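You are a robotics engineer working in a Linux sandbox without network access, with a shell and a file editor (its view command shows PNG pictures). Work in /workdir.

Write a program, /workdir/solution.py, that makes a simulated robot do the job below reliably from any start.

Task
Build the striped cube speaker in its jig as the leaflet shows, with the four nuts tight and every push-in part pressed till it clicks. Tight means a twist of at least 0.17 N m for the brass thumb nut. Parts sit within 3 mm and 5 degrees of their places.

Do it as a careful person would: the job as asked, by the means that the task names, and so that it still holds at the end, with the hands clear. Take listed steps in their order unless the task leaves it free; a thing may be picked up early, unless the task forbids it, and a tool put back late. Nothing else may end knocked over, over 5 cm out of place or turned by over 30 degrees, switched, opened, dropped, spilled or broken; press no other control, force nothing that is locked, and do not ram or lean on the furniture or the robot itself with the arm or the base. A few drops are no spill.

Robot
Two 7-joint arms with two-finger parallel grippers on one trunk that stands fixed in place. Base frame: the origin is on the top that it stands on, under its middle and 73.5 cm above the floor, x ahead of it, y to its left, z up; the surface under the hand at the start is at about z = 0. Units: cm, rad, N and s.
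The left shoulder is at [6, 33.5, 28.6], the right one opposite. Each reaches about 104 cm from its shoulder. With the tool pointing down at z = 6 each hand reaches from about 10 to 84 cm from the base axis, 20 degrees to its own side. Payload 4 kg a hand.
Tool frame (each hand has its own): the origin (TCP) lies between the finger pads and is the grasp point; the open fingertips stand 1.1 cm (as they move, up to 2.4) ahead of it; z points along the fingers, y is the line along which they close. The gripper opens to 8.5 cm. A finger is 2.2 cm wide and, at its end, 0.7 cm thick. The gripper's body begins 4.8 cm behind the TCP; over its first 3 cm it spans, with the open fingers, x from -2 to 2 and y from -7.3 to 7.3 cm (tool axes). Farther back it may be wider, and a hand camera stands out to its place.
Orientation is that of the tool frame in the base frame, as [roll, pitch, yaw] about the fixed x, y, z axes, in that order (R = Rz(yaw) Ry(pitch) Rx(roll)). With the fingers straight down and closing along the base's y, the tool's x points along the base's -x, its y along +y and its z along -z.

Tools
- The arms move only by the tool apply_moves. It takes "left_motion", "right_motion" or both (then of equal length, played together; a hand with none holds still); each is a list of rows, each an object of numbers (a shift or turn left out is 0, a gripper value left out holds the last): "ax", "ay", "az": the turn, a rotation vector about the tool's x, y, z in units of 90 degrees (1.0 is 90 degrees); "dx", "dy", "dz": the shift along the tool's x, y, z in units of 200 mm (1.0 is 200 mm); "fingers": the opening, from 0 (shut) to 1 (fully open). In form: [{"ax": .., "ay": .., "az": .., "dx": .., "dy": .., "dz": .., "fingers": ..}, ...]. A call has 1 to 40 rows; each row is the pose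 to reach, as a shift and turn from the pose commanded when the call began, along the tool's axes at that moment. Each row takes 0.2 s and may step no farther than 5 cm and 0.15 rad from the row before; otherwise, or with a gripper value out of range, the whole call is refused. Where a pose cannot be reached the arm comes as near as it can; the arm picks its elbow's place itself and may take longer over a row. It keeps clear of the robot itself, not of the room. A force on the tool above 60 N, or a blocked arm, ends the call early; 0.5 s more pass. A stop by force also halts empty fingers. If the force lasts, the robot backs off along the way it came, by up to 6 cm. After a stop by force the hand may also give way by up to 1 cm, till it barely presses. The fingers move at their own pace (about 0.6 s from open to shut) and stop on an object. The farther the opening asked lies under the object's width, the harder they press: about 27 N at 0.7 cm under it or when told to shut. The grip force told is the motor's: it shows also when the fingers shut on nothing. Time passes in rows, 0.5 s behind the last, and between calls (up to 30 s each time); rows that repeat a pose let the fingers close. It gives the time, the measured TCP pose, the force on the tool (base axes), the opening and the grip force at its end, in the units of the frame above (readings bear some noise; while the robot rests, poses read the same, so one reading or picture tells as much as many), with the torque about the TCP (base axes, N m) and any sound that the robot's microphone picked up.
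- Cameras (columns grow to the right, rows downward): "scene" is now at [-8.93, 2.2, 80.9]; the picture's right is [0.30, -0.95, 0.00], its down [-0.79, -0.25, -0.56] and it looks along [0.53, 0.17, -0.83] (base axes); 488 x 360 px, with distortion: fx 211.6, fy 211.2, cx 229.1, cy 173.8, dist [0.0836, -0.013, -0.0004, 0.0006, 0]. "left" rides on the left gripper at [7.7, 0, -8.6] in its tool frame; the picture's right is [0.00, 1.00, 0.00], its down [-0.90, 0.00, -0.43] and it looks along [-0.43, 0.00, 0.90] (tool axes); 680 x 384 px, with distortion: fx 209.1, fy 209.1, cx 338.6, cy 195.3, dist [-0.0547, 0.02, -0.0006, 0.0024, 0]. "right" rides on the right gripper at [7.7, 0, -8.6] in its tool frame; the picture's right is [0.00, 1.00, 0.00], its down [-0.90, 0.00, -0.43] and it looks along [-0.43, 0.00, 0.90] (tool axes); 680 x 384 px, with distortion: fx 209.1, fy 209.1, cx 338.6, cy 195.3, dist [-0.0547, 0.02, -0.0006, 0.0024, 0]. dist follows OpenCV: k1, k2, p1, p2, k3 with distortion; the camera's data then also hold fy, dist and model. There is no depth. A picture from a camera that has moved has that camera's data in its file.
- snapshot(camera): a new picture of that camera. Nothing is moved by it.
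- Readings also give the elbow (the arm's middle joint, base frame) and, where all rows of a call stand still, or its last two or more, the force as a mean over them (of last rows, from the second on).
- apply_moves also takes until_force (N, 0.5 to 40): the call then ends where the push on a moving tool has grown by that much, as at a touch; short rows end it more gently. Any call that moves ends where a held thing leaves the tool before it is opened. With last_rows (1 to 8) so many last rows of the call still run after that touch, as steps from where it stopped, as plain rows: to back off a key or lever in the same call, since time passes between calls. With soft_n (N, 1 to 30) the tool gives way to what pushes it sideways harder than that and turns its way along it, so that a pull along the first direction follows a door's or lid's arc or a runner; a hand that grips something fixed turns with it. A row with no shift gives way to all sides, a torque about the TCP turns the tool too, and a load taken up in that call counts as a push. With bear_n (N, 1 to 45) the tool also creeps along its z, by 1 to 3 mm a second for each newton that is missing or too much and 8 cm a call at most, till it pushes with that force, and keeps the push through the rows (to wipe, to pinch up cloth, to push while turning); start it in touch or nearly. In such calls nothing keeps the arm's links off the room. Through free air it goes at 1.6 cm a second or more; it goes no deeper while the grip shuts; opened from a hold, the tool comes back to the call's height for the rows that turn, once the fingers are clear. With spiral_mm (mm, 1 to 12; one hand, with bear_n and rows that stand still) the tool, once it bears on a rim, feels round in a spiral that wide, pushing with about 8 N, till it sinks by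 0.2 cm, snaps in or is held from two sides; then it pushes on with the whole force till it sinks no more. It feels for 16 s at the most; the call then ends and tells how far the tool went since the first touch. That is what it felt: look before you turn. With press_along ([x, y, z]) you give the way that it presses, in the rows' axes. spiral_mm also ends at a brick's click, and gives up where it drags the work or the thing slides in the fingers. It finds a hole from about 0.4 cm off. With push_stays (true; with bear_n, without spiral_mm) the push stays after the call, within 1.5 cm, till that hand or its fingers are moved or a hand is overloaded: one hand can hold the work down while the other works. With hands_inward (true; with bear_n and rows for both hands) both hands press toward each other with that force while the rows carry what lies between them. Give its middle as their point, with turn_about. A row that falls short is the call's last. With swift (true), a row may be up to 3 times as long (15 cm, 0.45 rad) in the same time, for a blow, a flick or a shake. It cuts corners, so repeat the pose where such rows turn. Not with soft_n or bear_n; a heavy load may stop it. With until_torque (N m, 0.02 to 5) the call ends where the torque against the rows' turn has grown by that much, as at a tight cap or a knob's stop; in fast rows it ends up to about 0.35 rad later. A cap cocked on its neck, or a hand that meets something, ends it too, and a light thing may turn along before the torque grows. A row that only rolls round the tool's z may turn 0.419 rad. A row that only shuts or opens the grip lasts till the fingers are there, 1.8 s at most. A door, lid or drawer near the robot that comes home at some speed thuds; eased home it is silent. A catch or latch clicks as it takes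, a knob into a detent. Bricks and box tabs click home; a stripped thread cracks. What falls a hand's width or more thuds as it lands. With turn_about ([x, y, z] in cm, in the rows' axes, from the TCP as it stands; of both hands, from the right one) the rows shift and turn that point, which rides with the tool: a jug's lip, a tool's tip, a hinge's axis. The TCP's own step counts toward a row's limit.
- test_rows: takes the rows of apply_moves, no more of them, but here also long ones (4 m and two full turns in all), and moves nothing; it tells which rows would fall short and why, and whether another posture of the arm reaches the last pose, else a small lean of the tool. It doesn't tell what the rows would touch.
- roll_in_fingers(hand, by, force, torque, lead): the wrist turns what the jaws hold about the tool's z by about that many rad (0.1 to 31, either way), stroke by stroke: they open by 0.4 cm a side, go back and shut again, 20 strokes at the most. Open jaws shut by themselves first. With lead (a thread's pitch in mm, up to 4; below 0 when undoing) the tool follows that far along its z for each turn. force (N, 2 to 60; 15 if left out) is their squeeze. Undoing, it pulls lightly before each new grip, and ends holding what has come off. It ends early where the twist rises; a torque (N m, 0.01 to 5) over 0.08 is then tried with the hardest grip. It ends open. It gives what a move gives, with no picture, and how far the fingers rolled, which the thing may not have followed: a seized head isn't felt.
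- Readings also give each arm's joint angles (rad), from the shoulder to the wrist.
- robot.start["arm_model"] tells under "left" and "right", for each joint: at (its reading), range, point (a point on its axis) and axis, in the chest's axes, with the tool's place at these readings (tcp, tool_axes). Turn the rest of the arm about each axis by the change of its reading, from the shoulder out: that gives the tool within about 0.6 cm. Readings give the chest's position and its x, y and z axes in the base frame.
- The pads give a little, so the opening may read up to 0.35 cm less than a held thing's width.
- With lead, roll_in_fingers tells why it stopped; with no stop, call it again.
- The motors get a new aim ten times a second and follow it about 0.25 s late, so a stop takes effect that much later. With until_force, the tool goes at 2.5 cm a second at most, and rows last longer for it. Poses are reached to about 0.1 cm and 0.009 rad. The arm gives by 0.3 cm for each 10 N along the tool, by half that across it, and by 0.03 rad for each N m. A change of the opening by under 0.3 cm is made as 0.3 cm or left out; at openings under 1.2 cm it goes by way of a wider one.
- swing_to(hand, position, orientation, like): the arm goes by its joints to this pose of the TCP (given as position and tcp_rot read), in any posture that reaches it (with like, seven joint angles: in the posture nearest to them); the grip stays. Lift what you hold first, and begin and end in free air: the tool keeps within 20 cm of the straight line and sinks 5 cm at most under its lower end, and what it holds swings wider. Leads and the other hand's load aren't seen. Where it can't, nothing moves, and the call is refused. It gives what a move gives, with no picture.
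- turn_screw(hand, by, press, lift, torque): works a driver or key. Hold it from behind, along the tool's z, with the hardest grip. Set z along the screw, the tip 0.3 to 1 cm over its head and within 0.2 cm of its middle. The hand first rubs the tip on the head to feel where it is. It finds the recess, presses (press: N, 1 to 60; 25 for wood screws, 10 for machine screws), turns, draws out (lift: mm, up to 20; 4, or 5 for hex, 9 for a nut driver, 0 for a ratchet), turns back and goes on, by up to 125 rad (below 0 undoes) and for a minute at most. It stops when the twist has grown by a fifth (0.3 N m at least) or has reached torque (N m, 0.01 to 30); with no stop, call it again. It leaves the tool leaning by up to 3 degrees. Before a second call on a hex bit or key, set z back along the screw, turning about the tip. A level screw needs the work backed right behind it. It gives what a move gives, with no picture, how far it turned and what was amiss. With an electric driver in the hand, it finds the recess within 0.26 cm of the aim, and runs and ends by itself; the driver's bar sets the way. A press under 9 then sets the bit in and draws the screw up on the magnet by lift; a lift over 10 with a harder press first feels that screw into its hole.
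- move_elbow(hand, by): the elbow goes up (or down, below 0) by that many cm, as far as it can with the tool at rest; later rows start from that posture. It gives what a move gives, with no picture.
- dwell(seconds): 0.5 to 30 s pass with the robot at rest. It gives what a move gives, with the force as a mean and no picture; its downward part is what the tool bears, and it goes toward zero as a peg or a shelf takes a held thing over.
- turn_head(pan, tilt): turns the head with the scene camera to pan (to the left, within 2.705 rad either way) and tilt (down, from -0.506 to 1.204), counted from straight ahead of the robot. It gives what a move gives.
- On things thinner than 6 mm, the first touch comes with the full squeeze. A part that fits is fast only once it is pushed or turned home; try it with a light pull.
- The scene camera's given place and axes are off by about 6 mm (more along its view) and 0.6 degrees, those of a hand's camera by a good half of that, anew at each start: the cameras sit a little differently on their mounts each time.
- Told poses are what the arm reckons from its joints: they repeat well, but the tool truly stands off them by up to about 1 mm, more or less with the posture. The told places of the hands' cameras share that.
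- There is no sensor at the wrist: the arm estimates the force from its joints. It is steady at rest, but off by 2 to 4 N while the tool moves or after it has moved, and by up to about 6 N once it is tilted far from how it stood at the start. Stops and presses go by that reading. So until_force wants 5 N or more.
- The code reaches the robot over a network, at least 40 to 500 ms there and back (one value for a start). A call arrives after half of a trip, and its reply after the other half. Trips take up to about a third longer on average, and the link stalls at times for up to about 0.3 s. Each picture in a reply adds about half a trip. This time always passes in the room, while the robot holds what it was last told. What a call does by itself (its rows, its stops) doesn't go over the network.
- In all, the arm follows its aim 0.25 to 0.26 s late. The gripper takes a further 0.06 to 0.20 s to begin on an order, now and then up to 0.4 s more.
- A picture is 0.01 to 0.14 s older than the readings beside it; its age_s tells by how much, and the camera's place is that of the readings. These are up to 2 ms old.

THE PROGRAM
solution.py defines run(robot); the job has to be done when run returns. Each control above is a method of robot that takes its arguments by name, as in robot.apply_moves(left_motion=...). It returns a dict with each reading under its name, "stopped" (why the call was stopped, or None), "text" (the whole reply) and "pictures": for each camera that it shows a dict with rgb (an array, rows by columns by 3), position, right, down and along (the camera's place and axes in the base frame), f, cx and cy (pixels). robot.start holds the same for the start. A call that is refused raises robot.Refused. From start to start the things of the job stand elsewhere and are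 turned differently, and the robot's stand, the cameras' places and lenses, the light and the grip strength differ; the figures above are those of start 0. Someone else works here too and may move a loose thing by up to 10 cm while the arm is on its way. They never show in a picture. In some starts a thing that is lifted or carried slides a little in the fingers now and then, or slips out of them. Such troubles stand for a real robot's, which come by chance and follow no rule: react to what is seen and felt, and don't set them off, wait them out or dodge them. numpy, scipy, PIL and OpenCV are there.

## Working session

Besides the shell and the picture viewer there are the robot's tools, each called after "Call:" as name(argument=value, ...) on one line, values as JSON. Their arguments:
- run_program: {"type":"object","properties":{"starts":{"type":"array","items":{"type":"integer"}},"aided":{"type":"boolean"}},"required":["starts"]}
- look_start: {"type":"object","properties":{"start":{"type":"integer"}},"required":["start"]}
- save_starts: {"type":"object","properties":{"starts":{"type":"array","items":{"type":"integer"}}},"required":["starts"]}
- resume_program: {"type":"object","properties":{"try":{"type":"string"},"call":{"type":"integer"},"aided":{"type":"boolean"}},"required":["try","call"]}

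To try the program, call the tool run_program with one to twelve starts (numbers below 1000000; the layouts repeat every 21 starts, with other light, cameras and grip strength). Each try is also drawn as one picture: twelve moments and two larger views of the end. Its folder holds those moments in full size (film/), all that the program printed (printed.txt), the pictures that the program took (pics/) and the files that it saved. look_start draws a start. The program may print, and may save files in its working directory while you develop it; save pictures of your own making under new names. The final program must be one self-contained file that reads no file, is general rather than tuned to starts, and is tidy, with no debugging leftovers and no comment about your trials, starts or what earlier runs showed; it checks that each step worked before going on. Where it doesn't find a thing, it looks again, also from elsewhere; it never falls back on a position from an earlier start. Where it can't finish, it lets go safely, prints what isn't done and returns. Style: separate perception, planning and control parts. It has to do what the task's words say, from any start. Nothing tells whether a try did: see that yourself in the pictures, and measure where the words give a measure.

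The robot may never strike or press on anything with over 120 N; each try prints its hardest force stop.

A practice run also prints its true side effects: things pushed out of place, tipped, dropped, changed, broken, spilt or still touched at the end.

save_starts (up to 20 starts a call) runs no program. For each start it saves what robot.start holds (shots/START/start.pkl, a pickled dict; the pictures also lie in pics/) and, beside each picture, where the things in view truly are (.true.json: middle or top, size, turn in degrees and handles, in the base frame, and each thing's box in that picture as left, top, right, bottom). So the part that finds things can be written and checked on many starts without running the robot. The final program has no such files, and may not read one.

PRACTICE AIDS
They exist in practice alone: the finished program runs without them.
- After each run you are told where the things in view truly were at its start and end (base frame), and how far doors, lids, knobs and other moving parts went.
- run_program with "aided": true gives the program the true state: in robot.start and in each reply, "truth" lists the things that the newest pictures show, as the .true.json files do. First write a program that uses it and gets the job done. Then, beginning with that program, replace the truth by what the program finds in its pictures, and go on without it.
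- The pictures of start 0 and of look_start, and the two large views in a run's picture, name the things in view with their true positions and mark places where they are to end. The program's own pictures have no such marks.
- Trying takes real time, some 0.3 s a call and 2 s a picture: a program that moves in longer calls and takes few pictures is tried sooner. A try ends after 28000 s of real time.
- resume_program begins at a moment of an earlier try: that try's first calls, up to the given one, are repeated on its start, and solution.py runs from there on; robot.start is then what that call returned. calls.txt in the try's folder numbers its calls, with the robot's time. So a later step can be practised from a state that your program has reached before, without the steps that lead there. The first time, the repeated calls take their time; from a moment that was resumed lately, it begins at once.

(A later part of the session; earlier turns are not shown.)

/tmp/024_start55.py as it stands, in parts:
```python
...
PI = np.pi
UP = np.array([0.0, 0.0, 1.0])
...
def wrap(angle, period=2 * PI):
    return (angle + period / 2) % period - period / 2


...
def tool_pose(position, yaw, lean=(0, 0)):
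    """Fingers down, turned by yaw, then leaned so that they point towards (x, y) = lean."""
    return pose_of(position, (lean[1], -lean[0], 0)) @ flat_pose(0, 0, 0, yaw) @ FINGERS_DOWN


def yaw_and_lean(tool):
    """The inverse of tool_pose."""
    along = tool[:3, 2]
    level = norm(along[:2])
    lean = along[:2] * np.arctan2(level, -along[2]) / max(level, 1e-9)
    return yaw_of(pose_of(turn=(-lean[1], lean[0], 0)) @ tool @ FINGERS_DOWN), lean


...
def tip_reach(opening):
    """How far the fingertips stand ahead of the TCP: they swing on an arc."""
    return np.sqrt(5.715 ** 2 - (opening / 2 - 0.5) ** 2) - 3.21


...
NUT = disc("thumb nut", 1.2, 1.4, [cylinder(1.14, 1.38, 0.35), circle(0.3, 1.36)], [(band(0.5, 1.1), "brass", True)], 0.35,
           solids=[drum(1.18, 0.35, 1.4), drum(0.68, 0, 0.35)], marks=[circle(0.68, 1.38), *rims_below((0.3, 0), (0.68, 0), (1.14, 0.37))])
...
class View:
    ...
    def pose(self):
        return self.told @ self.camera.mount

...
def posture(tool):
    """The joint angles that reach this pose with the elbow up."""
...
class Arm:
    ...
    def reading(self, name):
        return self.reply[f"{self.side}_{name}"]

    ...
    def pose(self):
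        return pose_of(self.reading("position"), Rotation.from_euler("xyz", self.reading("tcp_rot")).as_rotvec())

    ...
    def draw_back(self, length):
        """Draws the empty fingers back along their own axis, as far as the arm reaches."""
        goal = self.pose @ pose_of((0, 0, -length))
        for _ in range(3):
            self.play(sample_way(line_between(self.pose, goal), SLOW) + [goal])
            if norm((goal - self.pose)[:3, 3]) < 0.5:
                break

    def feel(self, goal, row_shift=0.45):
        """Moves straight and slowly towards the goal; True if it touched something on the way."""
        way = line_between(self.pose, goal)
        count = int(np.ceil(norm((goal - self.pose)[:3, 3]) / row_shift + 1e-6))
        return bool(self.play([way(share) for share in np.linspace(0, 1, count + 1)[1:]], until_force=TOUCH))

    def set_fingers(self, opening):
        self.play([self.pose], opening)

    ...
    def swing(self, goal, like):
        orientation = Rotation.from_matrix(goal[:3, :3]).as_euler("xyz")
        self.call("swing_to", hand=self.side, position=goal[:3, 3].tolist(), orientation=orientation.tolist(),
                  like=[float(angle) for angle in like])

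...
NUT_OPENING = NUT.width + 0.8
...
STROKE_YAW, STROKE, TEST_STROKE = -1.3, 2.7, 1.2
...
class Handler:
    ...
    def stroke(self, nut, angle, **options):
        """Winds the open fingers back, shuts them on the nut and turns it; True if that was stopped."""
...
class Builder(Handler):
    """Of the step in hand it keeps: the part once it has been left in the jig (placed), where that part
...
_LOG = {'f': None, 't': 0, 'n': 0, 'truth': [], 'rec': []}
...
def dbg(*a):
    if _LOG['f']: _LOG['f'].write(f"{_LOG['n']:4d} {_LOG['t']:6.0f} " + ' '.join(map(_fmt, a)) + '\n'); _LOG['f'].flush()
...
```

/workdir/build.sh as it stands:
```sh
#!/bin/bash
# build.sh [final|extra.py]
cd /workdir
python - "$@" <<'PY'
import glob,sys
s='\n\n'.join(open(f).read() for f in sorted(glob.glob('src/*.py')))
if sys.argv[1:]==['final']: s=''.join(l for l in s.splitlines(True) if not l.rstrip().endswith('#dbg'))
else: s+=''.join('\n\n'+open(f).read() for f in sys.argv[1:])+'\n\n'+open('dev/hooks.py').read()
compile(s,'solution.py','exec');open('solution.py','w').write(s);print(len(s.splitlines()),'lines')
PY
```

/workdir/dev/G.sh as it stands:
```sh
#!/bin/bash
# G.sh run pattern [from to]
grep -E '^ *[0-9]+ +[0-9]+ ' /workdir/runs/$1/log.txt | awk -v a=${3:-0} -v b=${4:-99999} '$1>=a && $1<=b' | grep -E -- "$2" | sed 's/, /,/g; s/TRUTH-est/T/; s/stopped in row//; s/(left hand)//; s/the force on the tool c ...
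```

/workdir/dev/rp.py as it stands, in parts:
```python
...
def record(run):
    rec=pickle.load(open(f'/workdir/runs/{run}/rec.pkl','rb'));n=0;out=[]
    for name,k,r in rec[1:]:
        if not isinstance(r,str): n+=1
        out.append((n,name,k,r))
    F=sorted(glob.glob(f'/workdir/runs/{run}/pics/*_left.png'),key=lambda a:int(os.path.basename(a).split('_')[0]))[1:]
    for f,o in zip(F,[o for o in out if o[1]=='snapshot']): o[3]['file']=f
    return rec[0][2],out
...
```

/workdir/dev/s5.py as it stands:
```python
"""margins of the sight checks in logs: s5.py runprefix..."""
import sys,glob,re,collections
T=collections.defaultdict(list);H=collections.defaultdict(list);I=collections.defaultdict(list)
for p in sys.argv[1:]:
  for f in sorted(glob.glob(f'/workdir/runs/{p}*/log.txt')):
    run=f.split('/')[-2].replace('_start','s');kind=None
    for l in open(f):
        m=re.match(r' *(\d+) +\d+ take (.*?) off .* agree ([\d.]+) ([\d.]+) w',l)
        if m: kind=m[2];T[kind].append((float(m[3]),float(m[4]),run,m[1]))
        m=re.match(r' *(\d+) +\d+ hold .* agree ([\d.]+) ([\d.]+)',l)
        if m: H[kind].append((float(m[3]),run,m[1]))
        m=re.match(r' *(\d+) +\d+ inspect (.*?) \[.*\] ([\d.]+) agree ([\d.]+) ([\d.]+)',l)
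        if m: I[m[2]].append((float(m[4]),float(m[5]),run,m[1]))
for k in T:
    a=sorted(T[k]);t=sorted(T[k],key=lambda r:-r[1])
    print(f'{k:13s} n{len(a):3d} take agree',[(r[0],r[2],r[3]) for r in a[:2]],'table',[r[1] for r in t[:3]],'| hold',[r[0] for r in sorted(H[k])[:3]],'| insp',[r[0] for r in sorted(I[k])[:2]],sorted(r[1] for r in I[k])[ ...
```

```bash
cd /workdir/dev && cat > s7.py <<'E'
"""twist held at the end of the last full stroke on each nut (minus the reading with open fingers just after)"""
import rp,glob,sys,os,numpy as np
for d in sorted(sum([glob.glob(f'/workdir/runs/{a}*') for a in sys.argv[1:]],[])):
    s,rec=rp.record(os.path.basename(d));R=[x for x in rec if x[1]=='apply_moves' and isinstance(x[3],dict)];o=[];free=[]
    for a,b in zip(R,R[1:]):
        m=a[2].get('left_motion',[])
        if len(m)==20 and m[-1].get('fingers')==0 and m[-1]['az']>1.5: o.append((round(a[3]['left_torque'][2],2),round(a[3]['left_grasp_force']),round(b[3]['left_torque'][2],2)))
    print(os.path.basename(d),'free',np.median([x[0] for x in o[:10]]),'last',o[-4:],set(x[3].get('heard') for x in rec if isinstance(x[3],dict))-{None,'snap'})
E
python s7.py 024; python s1.py 024
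```

```text
024_start51 free nan last [] set()
024_start52 free nan last [] set()
024_start53 free nan last [] set()
024_start54 free nan last [] set()
024_start55 free nan last [] set()
024_start56 free nan last [] set()
024_start57 free nan last [] set()
024_start58 free nan last [] set()
024_start51 21
024_start52 19
024_start53 19
024_start54 21
024_start55
   21
   slide 77 felt damper [-0.09 -0.1   0.22] tilt 0 rise 4.1 dt 6.2
   SLIP 113 birch ring rise 15.2 away 4.8 dt 3.5 -> (array([-5.5, -1.7,  0.8]), 7)
   slide 187 walnut ring [-0.03  0.    0.56] tilt 1 rise 13.8 dt 8.1
   SLIP 449 brass thumb nut rise 5.5 away 4.0 dt 2.8 -> (array([-0.2,  0.2,  0. ]), 0)
024_start56 20
024_start57 19
024_start58
   21
   slide 204 birch ring [-0.02  0.01  0.37] tilt 0 rise 13.7 dt 6.4
   SLIP 291 walnut front plate rise 1.5 away 0.1 dt 2.0 -> (array([-0.4,  0. ,  0. ]), 0)
numpy/_core/fromnumeric.py:3860: RuntimeWarning: Mean of empty slice.
  return _methods._mean(a, axis=axis, dtype=dtype,
numpy/_core/_methods.py:144: RuntimeWarning: invalid value encountered in scalar divide
  ret = ret.dtype.type(ret / rcount)
```

```bash
cd /workdir/dev && sed -i 's/len(m)==20 and/len(m)>=19 and/' s7.py && python s7.py 024 017
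```

```text
017_start23 free nan last [] {'thud'}
017_start25 free nan last [] set()
017_start27 free nan last [] set()
017_start28 free nan last [] set()
017_start29 free nan last [] set()
017_start38 free nan last [] set()
024_start51 free 0.015 last [(0.19, 30, 0.06), (0.26, 30, -0.01), (0.03, 30, -0.07), (0.2, 30, 0.13)] set()
024_start52 free 0.045 last [(0.01, 29, -0.04), (0.14, 28, 0.05), (0.28, 29, -0.1), (0.05, 29, 0.09)] set()
024_start53 free -0.045 last [(-0.27, 34, -0.24), (0.12, 34, -0.22), (0.04, 34, -0.19), (0.18, 34, -0.09)] set()
024_start54 free -0.16999999999999998 last [(-0.05, 36, -0.14), (0.05, 36, -0.14), (-0.07, 36, -0.1), (0.37, 36, -0.13)] set()
024_start55 free 0.235 last [(0.51, 43, 0.51), (0.3, 44, 0.41), (0.77, 44, 0.3), (0.28, 44, 0.45)] set()
024_start56 free 0.05 last [(0.4, 35, 0.09), (0.17, 35, 0.05), (0.27, 35, 0.03), (0.33, 35, 0.05)] set()
024_start57 free -0.05500000000000001 last [(0.18, 42, -0.16), (0.02, 42, 0.09), (0.11, 42, -0.03), (0.2, 41, -0.03)] set()
024_start58 free 0.2 last [(0.4, 33, 0.0), (0.33, 33, 0.1), (0.42, 33, 0.19), (0.36, 33, 0.2)] set()
numpy/_core/fromnumeric.py:3860: RuntimeWarning: Mean of empty slice.
  return _methods._mean(a, axis=axis, dtype=dtype,
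numpy/_core/_methods.py:144: RuntimeWarning: invalid value encountered in scalar divide
  ret = ret.dtype.type(ret / rcount)
```

```bash
cd /workdir/dev && python - <<'E'
import rp
s,rec=rp.record('024_start51')
r=[x for x in rec if isinstance(x[3],dict) and x[3].get('truth')][-1][3]
print([t for t in r['truth'] if 'nut' in t['name']][0]); print([t for t in r['truth'] if 'back' in t['name']])
print([x[3]['text'][:700] for x in rec if isinstance(x[3],dict) and 'until_torque' in x[2]][-1])
E
grep -h "roll_" ../runs/015_*/log.txt | cut -c1-260 | sed 's/q \[[^]]*\]//' | tail -4; cat e_drop.py; cat e_cfg.py
```

```text
{'name': 'walnut ring', 'centre': [57.0, 12.0, 4.4], 'size': [12.0, 12.0, 1.9], 'yaw': -180.0, 'tilt': 0, 'foot_top_z': [3.5, 5.4]}
[]
time: 1437.0
left_position: [61.65, 7.46, 14.79]
left_tcp_rot: [3.136, -0.005, 1.607]
left_contact_force: [1.6, 0.6, -0.1]
left_torque: [-0.24, 0.25, -0.16]
left_opening: 2.32
left_grasp_force: 29.8
left_joint angles: [0.613, 0.866, 0.405, 1.079, -0.314, 1.253, -1.85]
left_elbow: [32.72, 15.0, 55.69]
right_position: [34.98, -34.97, 42.0]
right_tcp_rot: [-3.138, 0.002, -1.569]
right_contact_force: [0.6, -1.9, 0.9]
right_torque: [0.09, 0.19, 0.0]
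right_opening: 8.51
right_grasp_force: 0.0
right_joint angles: [-0.01, -0.058, 0.059, 1.553, 0.002, 1.644, -1.497]
right_elbow: [3.6, -33.5, 70.59]
left joints allow a turn about the tool's z of: [5.585, -1.396]
chest position: [-0.01, 0.0, 28.59]
che
 373   1169    # roll_ by=31.0 force=15.0 torque=0.25 lead=1.0 [57.29, 7.51, 14.98] w 3.650 F [-0.1, -0.5, 0.2] T -0.130   the twist at the wrist rose to the torque asked for
 394   1264    # roll_ by=31.0 force=15.0 torque=0.25 lead=1.0 [66.55, 7.45, 15.14] w 3.600 F [0.6, 0.2, 0.3] T 0.080   
 395   1336    # roll_ by=31.0 force=15.0 torque=0.25 lead=1.0 [66.59, 7.35, 14.87] w 3.600 F [-0.6, -0.9, -0.4] T 0.100   
 396   1362    # roll_ by=31.0 force=15.0 torque=0.25 lead=1.0 [66.53, 7.41, 14.82] w 3.650 F [-0.9, 0.7, -0.5] T -0.020   the twist at the wrist rose to the torque asked for
# dev: lets go of parts at a random moment of their way to the jig
ATTEMPTS = DROP_ATTEMPTS
_drop = {'armed': False, 'rng': None, 'left': 0}
_travel, _insert, _tighten = Handler.travel, Builder.insert, Handler.tighten
def _state(self, kind, near):
    T = [t for t in _LOG['truth'] if t['name'] == _NM.get(kind.name, kind.name)]
    T.sort(key=lambda t: norm(np.array(t['centre'][:2]) - near[:2, 3]))
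    return [(t['centre'], 'tilt', t['tilt']) for t in T[:2]]
def travel(self, goal, opening=None, **k):
    if not (_drop['armed'] and self.held): return _travel(self, goal, opening, **k)
    _drop['armed'] = False
    outline = self.held.kind.outline[::3]
    load = apply(inverse(self.grasp), np.vstack([outline, outline + self.held.kind.height * UP]))
    poses = [p for way in route(self.arm.pose, goal, self.arm.opening, self.scene.obstacles(), load) for p in sample_way(way)] + [goal] * 4
    lo = next((i for i, p in enumerate(poses) if (p @ inverse(self.grasp))[2, 3] > DROP_MIN_Z), 0)
    k = int(_drop['rng'].integers(lo, len(poses) - 3))
    first = max(0, k - 8)
    self.arm.play(poses[:first])
    start = poses[first - 1] if first else self.arm.pose
    rows = [row_for(inverse(start) @ p, self.held_width + 1.2 if first + i >= k - 1 else None) for i, p in enumerate(poses[first:k + 3])]
    self.arm.call('apply_moves', left_motion=rows)
    self.arm.set_fingers(0)
    at = poses[k] @ inverse(self.grasp)
    v = (poses[k + 1] - poses[k])[:3, 3] * 5
    for _ in range(2): self.look()
    dbg('DROP', self.held.kind.name, 'row', k, len(poses), 'at', at[:3, 3], 'v', v, 'jig', self.scene.host.pose[:3, 3], _state(self, self.held.kind, at))
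    _drop['last'] = self.held.kind, at
    self.check_hold()
Handler.travel = travel
def insert(self, step, goal):
    if _drop['left'] > 0: _drop['left'] -= 1; _drop['armed'] = True
    return _insert(self, step, goal)
Builder.insert = insert
_look_from = Handler.look_from
def look_from(self, viewpoints, **k):
    views = _look_from(self, viewpoints, **k)
    if _drop.get('last'):
        kind, at = _drop.pop('last'); dbg('LANDED', kind.name, at[:3, 3], _state(self, kind, at))
    return views
Handler.look_from = look_from
def run(robot):
    rng = _drop['rng'] = np.random.default_rng(int(abs(np.sum(robot.start['pictures']['scene']['rgb'][::7, ::7].astype(int)))))
    builder = Builder(robot); builder.persist(builder.prepare); failed = []
    for i, step in enumerate(LEAFLET):
        _drop['left'] = int(rng.random() < DROP_CHANCE(i, step))
        dbg('STEP', i, step.kind.name, _drop['left'])
        try: builder.carry_out(step)
        except Setback as s:
            dbg('FAILED', step.kind.name, s); failed.append(step.kind.name)
            if step.kind.hole: break
            try:
                if builder.held or builder.arm.squeezing: builder.recover()
            except Setback: break
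            KIT[step.kind] -= 1
        if i >= DROP_LAST: break
    print('failed', failed)
    builder.persist(builder.stand_clear)
DROP_ATTEMPTS, DROP_MIN_Z, DROP_LAST = 6, 3.0, 30
DROP_CHANCE = lambda i, step: 0.95 if i in (9, 11, 12, 15, 16, 17, 18, 19) else 0.5 if i < 4 else 0.0
```

```bash
cd /workdir && cat > dev/e_probe.py <<'E'
# dev: measures the twist at which a tight nut slips in the fingers; tries unwind at the end
_go = Builder.go_round_nuts
def go_round_nuts(self):
    _go(self)
    nut = [p for p in self.scene.built if p.kind is NUT][-1]
    self.arm.feel(tool_pose(nut.pose[:3, 3] + (0.3 + tip_reach(NUT.width)) * UP, yaw_and_lean(self.arm.pose)[0]))
    out = [(t, self.stroke(nut, TEST_STROKE, until_torque=t)) for t in (0.3, 0.4, 0.5, 0.65)]
    dbg('PROBE', out, self.arm.reading('grasp_force'))
    self.arm.set_fingers(NUT_OPENING); self.arm.draw_back(1.6)
Builder.go_round_nuts = go_round_nuts
_clear = Builder.stand_clear
def stand_clear(self):
    _clear(self)
    if not _LOG.get('flipped'):
        _LOG['flipped'] = True
        q = posture(self.arm.pose); q[4] = wrap(q[4] + PI * 0.9); q[5] *= -1; q[6] = wrap(q[6] + PI)
        self.arm.swing(self.arm.pose, q)
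        dbg('FLIPPED', self.arm.reading('joint angles'))
        _clear(self)
        dbg('AFTER', self.arm.reading('joint angles'))
Builder.stand_clear = stand_clear
E
./build.sh dev/e_probe.py
```

```text
2257 lines
```

Call:
run_program(starts=[59,60,61,63,64,65,66,67,68,69], aided=true)

```text
start 59: the program ran to its end; ended at 1739 s after 740 calls; force stops 0; side effects: none; picture: runs/025_start59/film.png
truly, at the start (base frame, cm): felt damper middle [36.6, 23.1, 2.0], turned -178.0 degrees; birch ring middle [102.4, 28.8, 1.0], turned 171.0 degrees; walnut ring middle [83.9, 28.1, 1.0], turned -174.0 degrees; birch ring middle [84.7, 8.7, 1.0], turned -174.0 degrees; walnut ring middle [100.3, 13.7, 1.0], turned 172.0 degrees; birch driver board middle [53.2, 12.1, 0.8], turned -179.0 degrees; white cone driver middle [72.1, 24.2, 1.8], turned -176.0 degrees; walnut front plate middle [28.0, 13.9, 1.0], turned -179.0 degrees; battery pack middle [65.9, 33.5, 1.1], turned 163.0 degrees; amplifier module middle [46.9, 22.1, 1.1], turned -168.0 degrees; port tube middle [48.7, 29.7, 2.4], turned -166.0 degrees; brass thumb nut middle [53.4, 25.7, 0.7], turned -162.0 degrees; brass thumb nut middle [39.7, 17.9, 0.7], turned 151.0 degrees; brass thumb nut middle [48.1, 35.8, 0.7], turned -148.0 degrees; brass thumb nut middle [44.4, 30.8, 0.7], turned 175.0 degrees; copper dome tweeter middle [38.3, 29.0, 0.9], turned 170.0 degrees
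truly, at the end (base frame, cm): birch ring middle [67.0, 11.9, 6.3], turned 180.0 degrees; walnut ring middle [67.0, 11.9, 4.4], turned 180.0 degrees; birch ring middle [67.0, 12.0, 2.5], turned 180.0 degrees; walnut ring middle [67.0, 12.0, 8.2], turned 180.0 degrees; birch driver board middle [67.0, 12.0, 10.0], turned 180.0 degrees; walnut front plate middle [67.0, 12.0, 11.8], turned 180.0 degrees; brass thumb nut middle [71.6, 7.3, 12.7], turned -124.0 degrees; brass thumb nut middle [62.4, 7.4, 12.7], turned -117.0 degrees; brass thumb nut middle [71.7, 16.5, 12.7], turned -168.0 degrees; brass thumb nut middle [62.5, 16.6, 12.7], turned 116.0 degrees; copper dome tweeter middle [67.0, 7.5, 12.5], turned 155.0 degrees; aluminium knob middle [62.4, 12.0, 12.8], turned 179.0 degrees; aluminium knob middle [71.6, 12.0, 12.8], turned -162.0 degrees; power button middle [67.1, 16.6, 12.6], turned 169.0 degrees; round grille middle [67.0, 12.0, 12.3], turned 163.0 degrees; leaflet middle [35.6, -8.7, 13.3], turned 176.0 degrees

start 60: the program ran to its end; ended at 1854 s after 776 calls; force stops 0; side effects: none; picture: runs/025_start60/film.png
truly, at the start (base frame, cm): felt damper middle [28.5, 23.2, 2.0], turned -165.0 degrees; birch ring middle [92.2, 26.6, 1.0], turned 165.0 degrees; walnut ring middle [75.1, 29.5, 1.0], turned 178.0 degrees; birch ring middle [71.8, 10.7, 1.0], turned -177.0 degrees; walnut ring middle [94.9, 11.0, 1.0], turned -176.0 degrees; birch driver board middle [39.7, 11.5, 0.8], turned 169.0 degrees; white cone driver middle [63.5, 24.8, 1.8], turned -157.0 degrees; walnut front plate middle [23.8, 12.2, 1.0], turned 169.0 degrees; battery pack middle [56.2, 32.6, 1.1], turned -169.0 degrees; amplifier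 module middle [38.7, 31.0, 1.1], turned 162.0 degrees; port tube middle [41.2, 21.9, 2.4], turned 178.0 degrees; brass thumb nut middle [46.1, 23.1, 0.7], turned 161.0 degrees; brass thumb nut middle [45.8, 28.4, 0.7], turned -148.0 degrees; brass thumb nut middle [32.5, 34.1, 0.7], turned -178.0 degrees; brass thumb nut middle [37.2, 36.5, 0.7], turned -180.0 degrees; copper dome tweeter middle [29.6, 27.5, 0.9], turned 167.0 degrees
truly, at the end (base frame, cm): birch ring middle [56.9, 11.9, 6.3], turned 180.0 degrees; walnut ring middle [56.9, 11.9, 4.4], turned 180.0 degrees; birch ring middle [56.9, 12.0, 2.6], turned 180.0 degrees; walnut ring middle [56.9, 11.9, 8.2], turned 180.0 degrees; birch driver board middle [57.0, 12.1, 10.0], turned 180.0 degrees; walnut front plate middle [57.0, 12.1, 11.8], turned 180.0 degrees; brass thumb nut middle [52.4, 16.7, 12.7], turned -118.0 degrees; brass thumb nut middle [61.6, 16.6, 12.7], turned 79.0 degrees; brass thumb nut middle [61.6, 7.4, 12.7], turned -31.0 degrees; brass thumb nut middle [52.4, 7.5, 12.7], turned -33.0 degrees; copper dome tweeter middle [57.0, 7.6, 12.5], turned 152.0 degrees; aluminium knob middle [61.6, 12.1, 12.8], turned 164.0 degrees; aluminium knob middle [52.4, 12.1, 12.8], turned -142.0 degrees; power button middle [57.1, 16.7, 12.6], turned -169.0 degrees; round grille middle [57.0, 12.1, 12.3], turned 145.0 degrees; walnut speaker back middle [57.0, 12.0, 6.4], turned 180.0 degrees

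start 61: the program ran to its end; ended at 1743 s after 745 calls; force stops 0; side effects: none; picture: runs/025_start61/film.png
truly, at the start (base frame, cm): felt damper middle [28.8, 27.9, 2.0], turned 155.0 degrees; birch ring middle [92.9, 29.4, 1.0], turned 167.0 degrees; walnut ring middle [76.2, 26.7, 1.0], turned 168.0 degrees; birch ring middle [74.1, 11.5, 1.0], turned 176.0 degrees; walnut ring middle [95.0, 12.2, 1.0], turned -169.0 degrees; birch driver board middle [38.0, 12.4, 0.8], turned 177.0 degrees; white cone driver middle [61.8, 23.6, 1.8], turned -150.0 degrees; walnut front plate middle [22.0, 9.1, 1.0], turned -177.0 degrees; battery pack middle [45.2, 22.9, 1.1], turned -172.0 degrees; amplifier module middle [36.9, 29.3, 1.1], turned -165.0 degrees; port tube middle [45.6, 28.4, 2.4], turned 163.0 degrees; brass thumb nut middle [47.7, 34.4, 0.7], turned -170.0 degrees; brass thumb nut middle [42.0, 34.7, 0.7], turned 163.0 degrees; brass thumb nut middle [35.9, 35.7, 0.7], turned -173.0 degrees; brass thumb nut middle [30.1, 35.5, 0.7], turned 164.0 degrees; copper dome tweeter middle [14.7, 20.3, 0.9], turned -168.0 degrees
truly, at the end (base frame, cm): birch ring middle [57.0, 11.8, 6.3], turned -180.0 degrees; walnut ring middle [57.0, 11.8, 4.4], turned 180.0 degrees; birch ring middle [57.0, 12.0, 2.5], turned 180.0 degrees; walnut ring middle [57.0, 11.9, 8.2], turned 180.0 degrees; birch driver board middle [57.1, 12.0, 10.0], turned 180.0 degrees; walnut front plate middle [57.1, 12.0, 11.8], turned -180.0 degrees; brass thumb nut middle [52.5, 7.3, 12.7], turned -83.0 degrees; brass thumb nut middle [52.5, 16.5, 12.7], turned -97.0 degrees; brass thumb nut middle [61.7, 16.5, 12.7], turned 89.0 degrees; brass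 thumb nut middle [61.7, 7.3, 12.7], turned 92.0 degrees; copper dome tweeter middle [57.1, 7.5, 12.5], turned 177.0 degrees; aluminium knob middle [52.5, 12.0, 12.8], turned -130.0 degrees; aluminium knob middle [61.7, 12.0, 12.8], turned -170.0 degrees; power button middle [57.1, 16.6, 12.6], turned 157.0 degrees; round grille middle [57.1, 12.0, 12.3], turned 136.0 degrees; walnut speaker back middle [57.1, 11.9, 6.4], turned -180.0 degrees

start 63: the program ran to its end; ended at 1652 s after 756 calls; force stops 0; side effects: none; picture: runs/025_start63/film.png
truly, at the start (base frame, cm): felt damper middle [26.2, 24.1, 2.0], turned -178.0 degrees; birch ring middle [95.4, 29.0, 1.0], turned 178.0 degrees; walnut ring middle [72.5, 30.3, 1.0], turned 172.0 degrees; birch ring middle [77.6, 8.9, 1.0], turned 178.0 degrees; walnut ring middle [95.5, 9.7, 1.0], turned 166.0 degrees; birch driver board middle [37.6, 12.0, 0.8], turned 170.0 degrees; white cone driver middle [61.0, 30.5, 1.8], turned 176.0 degrees; walnut front plate middle [17.6, 13.5, 1.0], turned -171.0 degrees; battery pack middle [45.1, 23.8, 1.1], turned -175.0 degrees; amplifier module middle [38.3, 24.5, 1.1], turned 168.0 degrees; port tube middle [31.0, 23.0, 2.4], turned 175.0 degrees; brass thumb nut middle [45.4, 33.5, 0.7], turned 152.0 degrees; brass thumb nut middle [40.3, 33.7, 0.7], turned -179.0 degrees; brass thumb nut middle [34.0, 33.1, 0.7], turned -164.0 degrees; brass thumb nut middle [30.6, 28.3, 0.7], turned -175.0 degrees; copper dome tweeter middle [20.0, 35.3, 0.9], turned -158.0 degrees
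truly, at the end (base frame, cm): birch ring middle [57.1, 11.9, 6.3], turned 180.0 degrees; walnut ring middle [57.1, 11.9, 4.4], turned 180.0 degrees; birch ring middle [57.0, 11.9, 2.5], turned 180.0 degrees; walnut ring middle [57.1, 11.9, 8.2], turned 180.0 degrees; birch driver board middle [57.0, 11.9, 10.0], turned 180.0 degrees; walnut front plate middle [57.0, 11.9, 11.8], turned 180.0 degrees; brass thumb nut middle [52.5, 16.6, 12.7], turned -127.0 degrees; brass thumb nut middle [61.7, 16.6, 12.7], turned -97.0 degrees; brass thumb nut middle [52.4, 7.4, 12.7], turned -72.0 degrees; brass thumb nut middle [61.6, 7.4, 12.7], turned 173.0 degrees; copper dome tweeter middle [56.9, 7.4, 12.5], turned -173.0 degrees; aluminium knob middle [52.4, 12.0, 12.8], turned -172.0 degrees; aluminium knob middle [61.6, 11.9, 12.8], turned -136.0 degrees; power button middle [57.0, 16.5, 12.6], turned 113.0 degrees; round grille middle [57.0, 11.9, 12.3], turned 162.0 degrees; walnut speaker back middle [57.0, 12.0, 6.4], turned 180.0 degrees

start 64: the program ran to its end; ended at 1686 s after 728 calls; force stops 0; side effects: none; picture: runs/025_start64/film.png
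truly, at the start (base frame, cm): felt damper middle [25.5, 23.5, 2.0], turned 161.0 degrees; birch ring middle [92.1, 26.9, 1.0], turned -162.0 degrees; walnut ring middle [76.3, 29.6, 1.0], turned 175.0 degrees; birch ring middle [72.3, 10.8, 1.0], turned 169.0 degrees; walnut ring middle [94.6, 9.7, 1.0], turned 170.0 degrees; birch driver board middle [39.0, 12.6, 0.8], turned -174.0 degrees; white cone driver middle [63.3, 25.7, 1.8], turned 158.0 degrees; walnut front plate middle [17.0, 11.9, 1.0], turned 166.0 degrees; battery pack middle [43.8, 23.7, 1.1], turned 171.0 degrees; amplifier module middle [37.1, 26.0, 1.1], turned 175.0 degrees; port tube middle [31.4, 22.4, 2.4], turned 156.0 degrees; brass thumb nut middle [46.3, 36.0, 0.7], turned -174.0 degrees; brass thumb nut middle [39.3, 31.7, 0.7], turned -149.0 degrees; brass thumb nut middle [32.9, 36.4, 0.7], turned 179.0 degrees; brass thumb nut middle [27.8, 29.8, 0.7], turned 158.0 degrees; copper dome tweeter middle [28.6, 34.3, 0.9], turned -179.0 degrees
truly, at the end (base frame, cm): birch ring middle [57.0, 11.9, 6.3], turned 180.0 degrees; walnut ring middle [57.0, 11.9, 4.4], turned 180.0 degrees; birch ring middle [57.0, 12.0, 2.5], turned 180.0 degrees; walnut ring middle [57.0, 11.9, 8.2], turned 180.0 degrees; birch driver board middle [56.9, 11.9, 10.0], turned 180.0 degrees; walnut front plate middle [57.0, 11.9, 11.8], turned 180.0 degrees; brass thumb nut middle [61.7, 16.6, 12.7], turned 29.0 degrees; brass thumb nut middle [52.5, 16.6, 12.7], turned -72.0 degrees; brass thumb nut middle [52.4, 7.4, 12.7], turned -100.0 degrees; brass thumb nut middle [61.6, 7.4, 12.7], turned 97.0 degrees; copper dome tweeter middle [56.9, 7.4, 12.5], turned 166.0 degrees; aluminium knob middle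 [52.4, 11.9, 12.8], turned -149.0 degrees; aluminium knob middle [61.6, 11.9, 12.8], turned -169.0 degrees; power button middle [57.0, 16.5, 12.6], turned 166.0 degrees; round grille middle [57.0, 11.9, 12.3], turned 101.0 degrees; walnut speaker back middle [57.0, 12.0, 6.4], turned 180.0 degrees

start 65: the program ran to its end; ended at 1753 s after 718 calls; force stops 0; side effects: none; picture: runs/025_start65/film.png
truly, at the start (base frame, cm): felt damper middle [26.1, 25.2, 2.0], turned 178.0 degrees; birch ring middle [92.1, 26.8, 1.0], turned 176.0 degrees; walnut ring middle [75.6, 28.5, 1.0], turned 152.0 degrees; birch ring middle [74.0, 10.9, 1.0], turned -178.0 degrees; walnut ring middle [95.7, 11.7, 1.0], turned 178.0 degrees; birch driver board middle [38.2, 12.5, 0.8], turned -171.0 degrees; white cone driver middle [61.3, 26.8, 1.8], turned -154.0 degrees; walnut front plate middle [18.3, 12.0, 1.0], turned 175.0 degrees; battery pack middle [45.2, 25.4, 1.1], turned 163.0 degrees; amplifier module middle [36.5, 23.6, 1.1], turned 175.0 degrees; port tube middle [30.3, 23.8, 2.4], turned 174.0 degrees; brass thumb nut middle [47.8, 33.8, 0.7], turned 175.0 degrees; brass thumb nut middle [40.6, 32.7, 0.7], turned 156.0 degrees; brass thumb nut middle [35.3, 33.2, 0.7], turned 179.0 degrees; brass thumb nut middle [28.1, 32.3, 0.7], turned -177.0 degrees; copper dome tweeter middle [21.6, 25.9, 0.9], turned 164.0 degrees
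truly, at the end (base frame, cm): birch ring middle [57.0, 11.9, 6.3], turned 180.0 degrees; walnut ring middle [57.0, 11.9, 4.4], turned 180.0 degrees; birch ring middle [57.0, 11.9, 2.5], turned 180.0 degrees; walnut ring middle [57.0, 11.9, 8.2], turned 180.0 degrees; birch driver board middle [57.0, 11.9, 10.0], turned 180.0 degrees; walnut front plate middle [57.0, 11.9, 11.8], turned 179.0 degrees; brass thumb nut middle [61.7, 16.6, 12.7], turned 75.0 degrees; brass thumb nut middle [52.5, 16.6, 12.7], turned 62.0 degrees; brass thumb nut middle [52.4, 7.4, 12.7], turned -106.0 degrees; brass thumb nut middle [61.6, 7.4, 12.7], turned 152.0 degrees; copper dome tweeter middle [56.9, 7.4, 12.5], turned 147.0 degrees; aluminium knob middle [52.4, 12.0, 12.8], turned 178.0 degrees; aluminium knob middle [61.6, 11.9, 12.8], turned -157.0 degrees; power button middle [57.1, 16.5, 12.6], turned 171.0 degrees; round grille middle [57.0, 11.9, 12.3], turned 147.0 degrees; walnut speaker back middle [57.0, 12.0, 6.4], turned 180.0 degrees

start 66: the program ran to its end; ended at 1730 s after 707 calls; force stops 0; side effects: none; picture: runs/025_start66/film.png
truly, at the start (base frame, cm): felt damper middle [28.4, 26.8, 2.0], turned -180.0 degrees; birch ring middle [96.6, 26.7, 1.0], turned -164.0 degrees; walnut ring middle [80.5, 30.1, 1.0], turned 170.0 degrees; birch ring middle [79.8, 14.8, 1.0], turned 177.0 degrees; walnut ring middle [100.8, 10.6, 1.0], turned 176.0 degrees; birch driver board middle [43.8, 12.2, 0.8], turned 178.0 degrees; white cone driver middle [68.0, 28.1, 1.8], turned -176.0 degrees; walnut front plate middle [28.3, 10.0, 1.0], turned -161.0 degrees; battery pack middle [47.5, 24.8, 1.1], turned 178.0 degrees; amplifier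 module middle [42.8, 22.6, 1.1], turned -180.0 degrees; port tube middle [39.1, 26.1, 2.4], turned 167.0 degrees; brass thumb nut middle [48.7, 30.8, 0.7], turned -174.0 degrees; brass thumb nut middle [46.5, 36.4, 0.7], turned 175.0 degrees; brass thumb nut middle [41.0, 34.5, 0.7], turned -156.0 degrees; brass thumb nut middle [35.2, 32.7, 0.7], turned -149.0 degrees; copper dome tweeter middle [24.2, 25.4, 0.9], turned -168.0 degrees
truly, at the end (base frame, cm): birch ring middle [62.0, 11.9, 6.3], turned 180.0 degrees; walnut ring middle [62.0, 11.9, 4.4], turned 180.0 degrees; birch ring middle [62.0, 11.9, 2.5], turned 180.0 degrees; walnut ring middle [62.0, 11.9, 8.2], turned 180.0 degrees; birch driver board middle [62.0, 11.9, 10.0], turned 180.0 degrees; walnut front plate middle [62.0, 12.0, 11.8], turned 179.0 degrees; brass thumb nut middle [57.4, 7.4, 12.7], turned -89.0 degrees; brass thumb nut middle [66.7, 16.6, 12.7], turned -107.0 degrees; brass thumb nut middle [57.5, 16.6, 12.7], turned -93.0 degrees; copper dome tweeter middle [61.9, 7.5, 12.5], turned 177.0 degrees; aluminium knob middle [66.6, 11.9, 12.8], turned -137.0 degrees; aluminium knob middle [57.4, 12.1, 12.8], turned -147.0 degrees; power button middle [62.1, 16.6, 12.6], turned 104.0 degrees; round grille middle [62.0, 12.0, 12.3], turned 142.0 degrees; walnut speaker back middle [62.0, 12.0, 6.4], turned 180.0 degrees; black lead middle [33.2, -34.2, 0.2]

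start 67: the program ran to its end; ended at 1842 s after 769 calls; force stops 0; side effects: none; picture: runs/025_start67/film.png
truly, at the start (base frame, cm): felt damper middle [37.6, 34.5, 2.0], turned 160.0 degrees; birch ring middle [91.9, 26.7, 1.0], turned -170.0 degrees; walnut ring middle [75.6, 30.2, 1.0], turned -179.0 degrees; birch ring middle [73.7, 9.6, 1.0], turned -169.0 degrees; walnut ring middle [94.7, 10.5, 1.0], turned 174.0 degrees; birch driver board middle [39.1, 10.3, 0.8], turned -170.0 degrees; white cone driver middle [61.9, 25.0, 1.8], turned 155.0 degrees; walnut front plate middle [22.7, 12.3, 1.0], turned -179.0 degrees; battery pack middle [42.8, 23.2, 1.1], turned 163.0 degrees; amplifier module middle [37.9, 23.2, 1.1], turned 176.0 degrees; port tube middle [33.2, 20.3, 2.4], turned 165.0 degrees; brass thumb nut middle [44.4, 34.2, 0.7], turned 172.0 degrees; brass thumb nut middle [41.2, 29.0, 0.7], turned -163.0 degrees; brass thumb nut middle [33.6, 28.7, 0.7], turned -169.0 degrees; brass thumb nut middle [29.3, 36.0, 0.7], turned -162.0 degrees; copper dome tweeter middle [24.6, 36.7, 0.9], turned -177.0 degrees
truly, at the end (base frame, cm): birch ring middle [57.0, 11.9, 6.3], turned -180.0 degrees; walnut ring middle [57.0, 11.9, 4.4], turned 180.0 degrees; birch ring middle [57.0, 11.9, 2.5], turned 180.0 degrees; walnut ring middle [57.0, 11.9, 8.2], turned 180.0 degrees; birch driver board middle [57.0, 11.9, 10.0], turned 180.0 degrees; walnut front plate middle [57.0, 11.9, 11.8], turned 180.0 degrees; brass thumb nut middle [61.7, 16.5, 12.7], turned -142.0 degrees; brass thumb nut middle [52.5, 16.6, 12.7], turned -172.0 degrees; brass thumb nut middle [52.4, 7.4, 12.7], turned -88.0 degrees; brass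 thumb nut middle [61.6, 7.3, 12.7], turned -111.0 degrees; copper dome tweeter middle [57.0, 7.4, 12.5], turned 169.0 degrees; aluminium knob middle [52.4, 11.9, 12.8], turned -163.0 degrees; aluminium knob middle [61.6, 11.9, 12.8], turned 160.0 degrees; power button middle [57.0, 16.5, 12.6], turned -143.0 degrees; round grille middle [57.0, 11.9, 12.3], turned 174.0 degrees; walnut speaker back middle [57.0, 12.0, 6.4], turned 180.0 degrees

start 68: the program ran to its end; ended at 1886 s after 797 calls; force stops 0; side effects: none; picture: runs/025_start68/film.png
truly, at the start (base frame, cm): felt damper middle [31.9, 23.3, 2.0], turned 140.0 degrees; birch ring middle [94.0, 29.7, 1.0], turned -165.0 degrees; walnut ring middle [76.9, 26.6, 1.0], turned -160.0 degrees; birch ring middle [73.8, 9.1, 1.0], turned -173.0 degrees; walnut ring middle [95.2, 10.7, 1.0], turned -171.0 degrees; birch driver board middle [39.2, 9.9, 0.8], turned 172.0 degrees; white cone driver middle [64.6, 27.7, 1.8], turned 177.0 degrees; walnut front plate middle [18.3, 8.5, 1.0], turned 175.0 degrees; battery pack middle [44.7, 22.2, 1.1], turned -172.0 degrees; amplifier module middle [40.0, 21.2, 1.1], turned 176.0 degrees; port tube middle [41.6, 28.0, 2.4], turned 151.0 degrees; brass thumb nut middle [46.0, 28.4, 0.7], turned -179.0 degrees; brass thumb nut middle [47.1, 34.9, 0.7], turned 149.0 degrees; brass thumb nut middle [33.2, 31.5, 0.7], turned 148.0 degrees; brass thumb nut middle [26.9, 30.2, 0.7], turned 170.0 degrees; copper dome tweeter middle [27.3, 18.3, 0.9], turned 162.0 degrees
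truly, at the end (base frame, cm): birch ring middle [57.0, 11.9, 6.3], turned 180.0 degrees; walnut ring middle [57.0, 12.0, 4.4], turned 180.0 degrees; birch ring middle [57.0, 12.0, 2.5], turned 180.0 degrees; walnut ring middle [57.0, 11.9, 8.2], turned 180.0 degrees; birch driver board middle [57.0, 11.9, 10.0], turned 180.0 degrees; walnut front plate middle [57.0, 12.0, 11.8], turned 180.0 degrees; brass thumb nut middle [52.5, 16.6, 12.7], turned 65.0 degrees; brass thumb nut middle [61.7, 16.6, 12.7], turned 34.0 degrees; brass thumb nut middle [52.4, 7.4, 12.7], turned -98.0 degrees; brass thumb nut middle [61.6, 7.4, 12.7], turned -103.0 degrees; copper dome tweeter middle [56.9, 7.5, 12.5], turned 146.0 degrees; aluminium knob middle [52.4, 12.0, 12.8], turned -135.0 degrees; aluminium knob middle [61.6, 12.0, 12.8], turned -166.0 degrees; power button middle [57.0, 16.6, 12.6], turned 168.0 degrees; round grille middle [57.0, 12.0, 12.3], turned 175.0 degrees; walnut speaker back middle [57.0, 12.0, 6.4], turned 180.0 degrees

start 69: the program ran to its end; ended at 1866 s after 745 calls; force stops 0; side effects: none; picture: runs/025_start69/film.png
truly, at the start (base frame, cm): felt damper middle [27.1, 25.3, 2.0], turned 176.0 degrees; birch ring middle [91.3, 30.7, 1.0], turned -176.0 degrees; walnut ring middle [75.5, 29.4, 1.0], turned 170.0 degrees; birch ring middle [73.7, 12.0, 1.0], turned -172.0 degrees; walnut ring middle [90.7, 11.4, 1.0], turned 176.0 degrees; birch driver board middle [40.6, 11.0, 0.8], turned 165.0 degrees; white cone driver middle [62.6, 24.9, 1.8], turned 152.0 degrees; walnut front plate middle [23.0, 12.4, 1.0], turned 168.0 degrees; battery pack middle [44.0, 25.1, 1.1], turned 171.0 degrees; amplifier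 module middle [39.7, 25.7, 1.1], turned -171.0 degrees; port tube middle [35.4, 24.5, 2.4], turned 172.0 degrees; brass thumb nut middle [44.5, 33.5, 0.7], turned 178.0 degrees; brass thumb nut middle [38.2, 34.9, 0.7], turned -179.0 degrees; brass thumb nut middle [33.2, 29.2, 0.7], turned -156.0 degrees; brass thumb nut middle [27.5, 29.7, 0.7], turned -173.0 degrees; copper dome tweeter middle [21.4, 22.5, 0.9], turned -179.0 degrees
truly, at the end (base frame, cm): birch ring middle [57.0, 11.9, 6.3], turned 180.0 degrees; walnut ring middle [57.0, 11.9, 4.4], turned 180.0 degrees; birch ring middle [57.0, 11.9, 2.5], turned 180.0 degrees; walnut ring middle [57.0, 11.9, 8.2], turned 180.0 degrees; birch driver board middle [57.0, 11.9, 10.0], turned 180.0 degrees; walnut front plate middle [57.0, 11.9, 11.8], turned 180.0 degrees; brass thumb nut middle [61.7, 16.5, 12.7], turned 167.0 degrees; brass thumb nut middle [52.5, 16.6, 12.7], turned -72.0 degrees; brass thumb nut middle [52.4, 7.4, 12.7], turned -53.0 degrees; brass thumb nut middle [61.6, 7.3, 12.7], turned 112.0 degrees; copper dome tweeter middle [57.0, 7.4, 12.5], turned 167.0 degrees; aluminium knob middle [61.6, 11.9, 12.8], turned -132.0 degrees; aluminium knob middle [52.4, 11.9, 12.8], turned -179.0 degrees; power button middle [57.0, 16.5, 12.6], turned 164.0 degrees; round grille middle [57.0, 11.9, 12.3], turned 134.0 degrees; walnut speaker back middle [57.0, 12.0, 6.4], turned 180.0 degrees
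```

```bash
cd /workdir; for s in 59 60 61 63 64 65 66 67 68 69; do W=150 dev/G.sh 025_start$s 'SETBACK|gone|UNW|made out|second|nudged|PROBE|FLIPPED|AFTER|CRASH|PRINT|thud|pop|crack' | sed "s/^ */$s /; s/(\(0\.[0-9]*\),True)/\1/g; s/fill.*agree//"; done
```

```text
59 287 502 SETBACK a move ended 19.7 cm short; 11 : the held thing left the tool
59 302 528 made out front plate [47.81,9.14,0.6] tilt 0  0.955 T [-0.01,0.06,0.0] yaw -177.0 tilt 0
59 307 544 SETBACK the fingers met something on their way down 
59 321 570 made out front plate [52.01,16.87,0.6] tilt 0  0.901 T [-0.01,0.03,0.0] yaw -171.0 tilt 0
59 614 1517 PROBE [0.3,(0.4,False),0.5,(0.65,False)] 31.100
59 734 1715 FLIPPED [0.836,0.117,0.717,1.787,3.061,-1.265,1.478]
59 738 1732 UNWOUND [0.178,0.335,-0.003,1.553,-0.04,0.286,-0.145]
59 740 1739 AFTER [0.408,0.106,0.232,1.77,-0.028,1.267,-1.744]
60 226 437 SETBACK a move ended 0.1 cm short; 3 : the held thing left the tool
60 241 466 made out driver board [39.51,11.53,0.81] tilt 0  0.896 T [0.09,-0.03,-0.01] yaw 169.0 tilt 0
60 616 1568 PROBE [0.3,0.4,0.5,(0.65,False)] 33.800
60 770 1829 FLIPPED [0.81,0.119,0.696,1.782,3.058,-1.265,1.475]
60 774 1847 UNWOUND [0.166,0.337,-0.026,1.552,0.005,0.286,-0.188]
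60 776 1854 AFTER [0.365,0.108,0.192,1.768,-0.028,1.265,-1.733]
61 31 94 gone [('amplifier',[36.9,29.2])] 0.150 1.000
61 31 94 SETBACK it isn't where it was 
61 295 537 nudged (0,0,0) -0.078
61 587 1463 PROBE [0.3,0.4,(0.5,False),(0.65,False)] 28.500
61 739 1718 FLIPPED [0.798,0.115,0.674,1.784,3.065,-1.269,1.461]
61 743 1736 UNWOUND [0.162,0.335,-0.023,1.553,-0.031,0.281,-0.154]
61 745 1743 AFTER [0.401,0.112,0.223,1.765,-0.023,1.272,-1.747]
63 223 383 SETBACK a move ended 0.3 cm short; 9 : the held thing left the tool
63 238 412 made out walnut ring [82.85,20.33,0.95] tilt 0  0.935 T [0.05,-0.03,0.05] yaw -178.0 tilt 0
63 262 443 nudged (0,0,0) 0.021
63 614 1446 PROBE [0.3,0.4,0.5,(0.65,False)] 41.700
63 753 1650 SETBACK the robot refused a move: it found no way there; nothing moved 
64 221 399 nudged (0,0,0) 0.074
64 582 1438 PROBE [0.3,0.4,0.5,(0.65,False)] 34.400
64 722 1662 FLIPPED [0.778,0.112,0.649,1.785,3.072,-1.264,1.463]
64 726 1679 UNWOUND [0.173,0.335,-0.01,1.555,-0.038,0.279,-0.143]
64 728 1686 AFTER [0.407,0.11,0.232,1.763,-0.031,1.276,-1.738]
65 278 517 nudged (0,0,0) -0.075
65 575 1493 PROBE [0.3,0.4,(0.5,False),(0.65,False)] 37.900
65 712 1728 FLIPPED [0.775,0.12,0.654,1.773,3.063,-1.276,1.471]
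65 716 1746 UNWOUND [0.171,0.335,-0.012,1.55,-0.03,0.29,-0.155]
65 718 1752 AFTER [0.401,0.11,0.223,1.773,-0.026,1.26,-1.744]
66 165 316 nudged (0,0,0) 0.083
66 563 1469 PROBE [(0.3,False),0.4,(0.5,False),(0.65,False)] 34.800
66 701 1706 FLIPPED [0.813,0.117,0.693,1.78,3.063,-1.271,1.471]
66 705 1724 UNWOUND [0.157,0.335,-0.03,1.555,-0.024,0.279,-0.159]
66 707 1730 AFTER [0.393,0.108,0.215,1.766,-0.024,1.271,-1.744]
67 28 72 second survey ['driver board']
67 274 532 made out driver board [39.14,10.19,0.8] tilt 180  0.931 T [-0.04,0.11,0.0] yaw -170.0 tilt 0
67 616 1576 PROBE [0.3,0.4,0.5,0.65] 42.600
67 763 1817 FLIPPED [0.822,0.119,0.7,1.782,3.065,-1.271,1.468]
67 767 1835 UNWOUND [0.148,0.337,-0.044,1.55,-0.003,0.286,-0.173]
67 769 1842 AFTER [0.374,0.11,0.194,1.766,-0.026,1.269,-1.751]
68 127 254 SETBACK a move ended 21.4 cm short; 4 : the held thing left the tool
68 142 287 made out birch ring [78.3,8.0,0.95] tilt 0  0.934 T [-0.1,-0.2,0.05] yaw 180.0 tilt 0
68 238 462 SETBACK a move ended 21.8 cm short; 8 : the held thing left the tool
68 253 495 made out walnut ring [77.82,18.91,0.95] tilt 0  0.939 T [-0.02,-0.21,0.05] yaw 180.0 tilt 0
68 636 1599 PROBE [0.3,0.4,(0.5,False),(0.65,False)] 41.800
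68 791 1861 FLIPPED [0.766,0.112,0.646,1.785,3.068,-1.262,1.47]
68 795 1879 UNWOUND [0.152,0.337,-0.042,1.553,0.003,0.281,-0.188]
68 797 1886 AFTER [0.365,0.106,0.185,1.766,-0.016,1.272,-1.74]
69 55 143 SETBACK the fingers didn't close on it 
69 71 178 made out battery [38.64,25.45,1.07] tilt 0  0.737 T [0.06,-0.05,0.03] yaw 175.0 tilt 0
69 606 1618 PROBE [0.3,(0.4,False),(0.5,False),(0.65,False)] 29.500
69 742 1862 SETBACK the robot refused a move: it found no way there; nothing moved 
```

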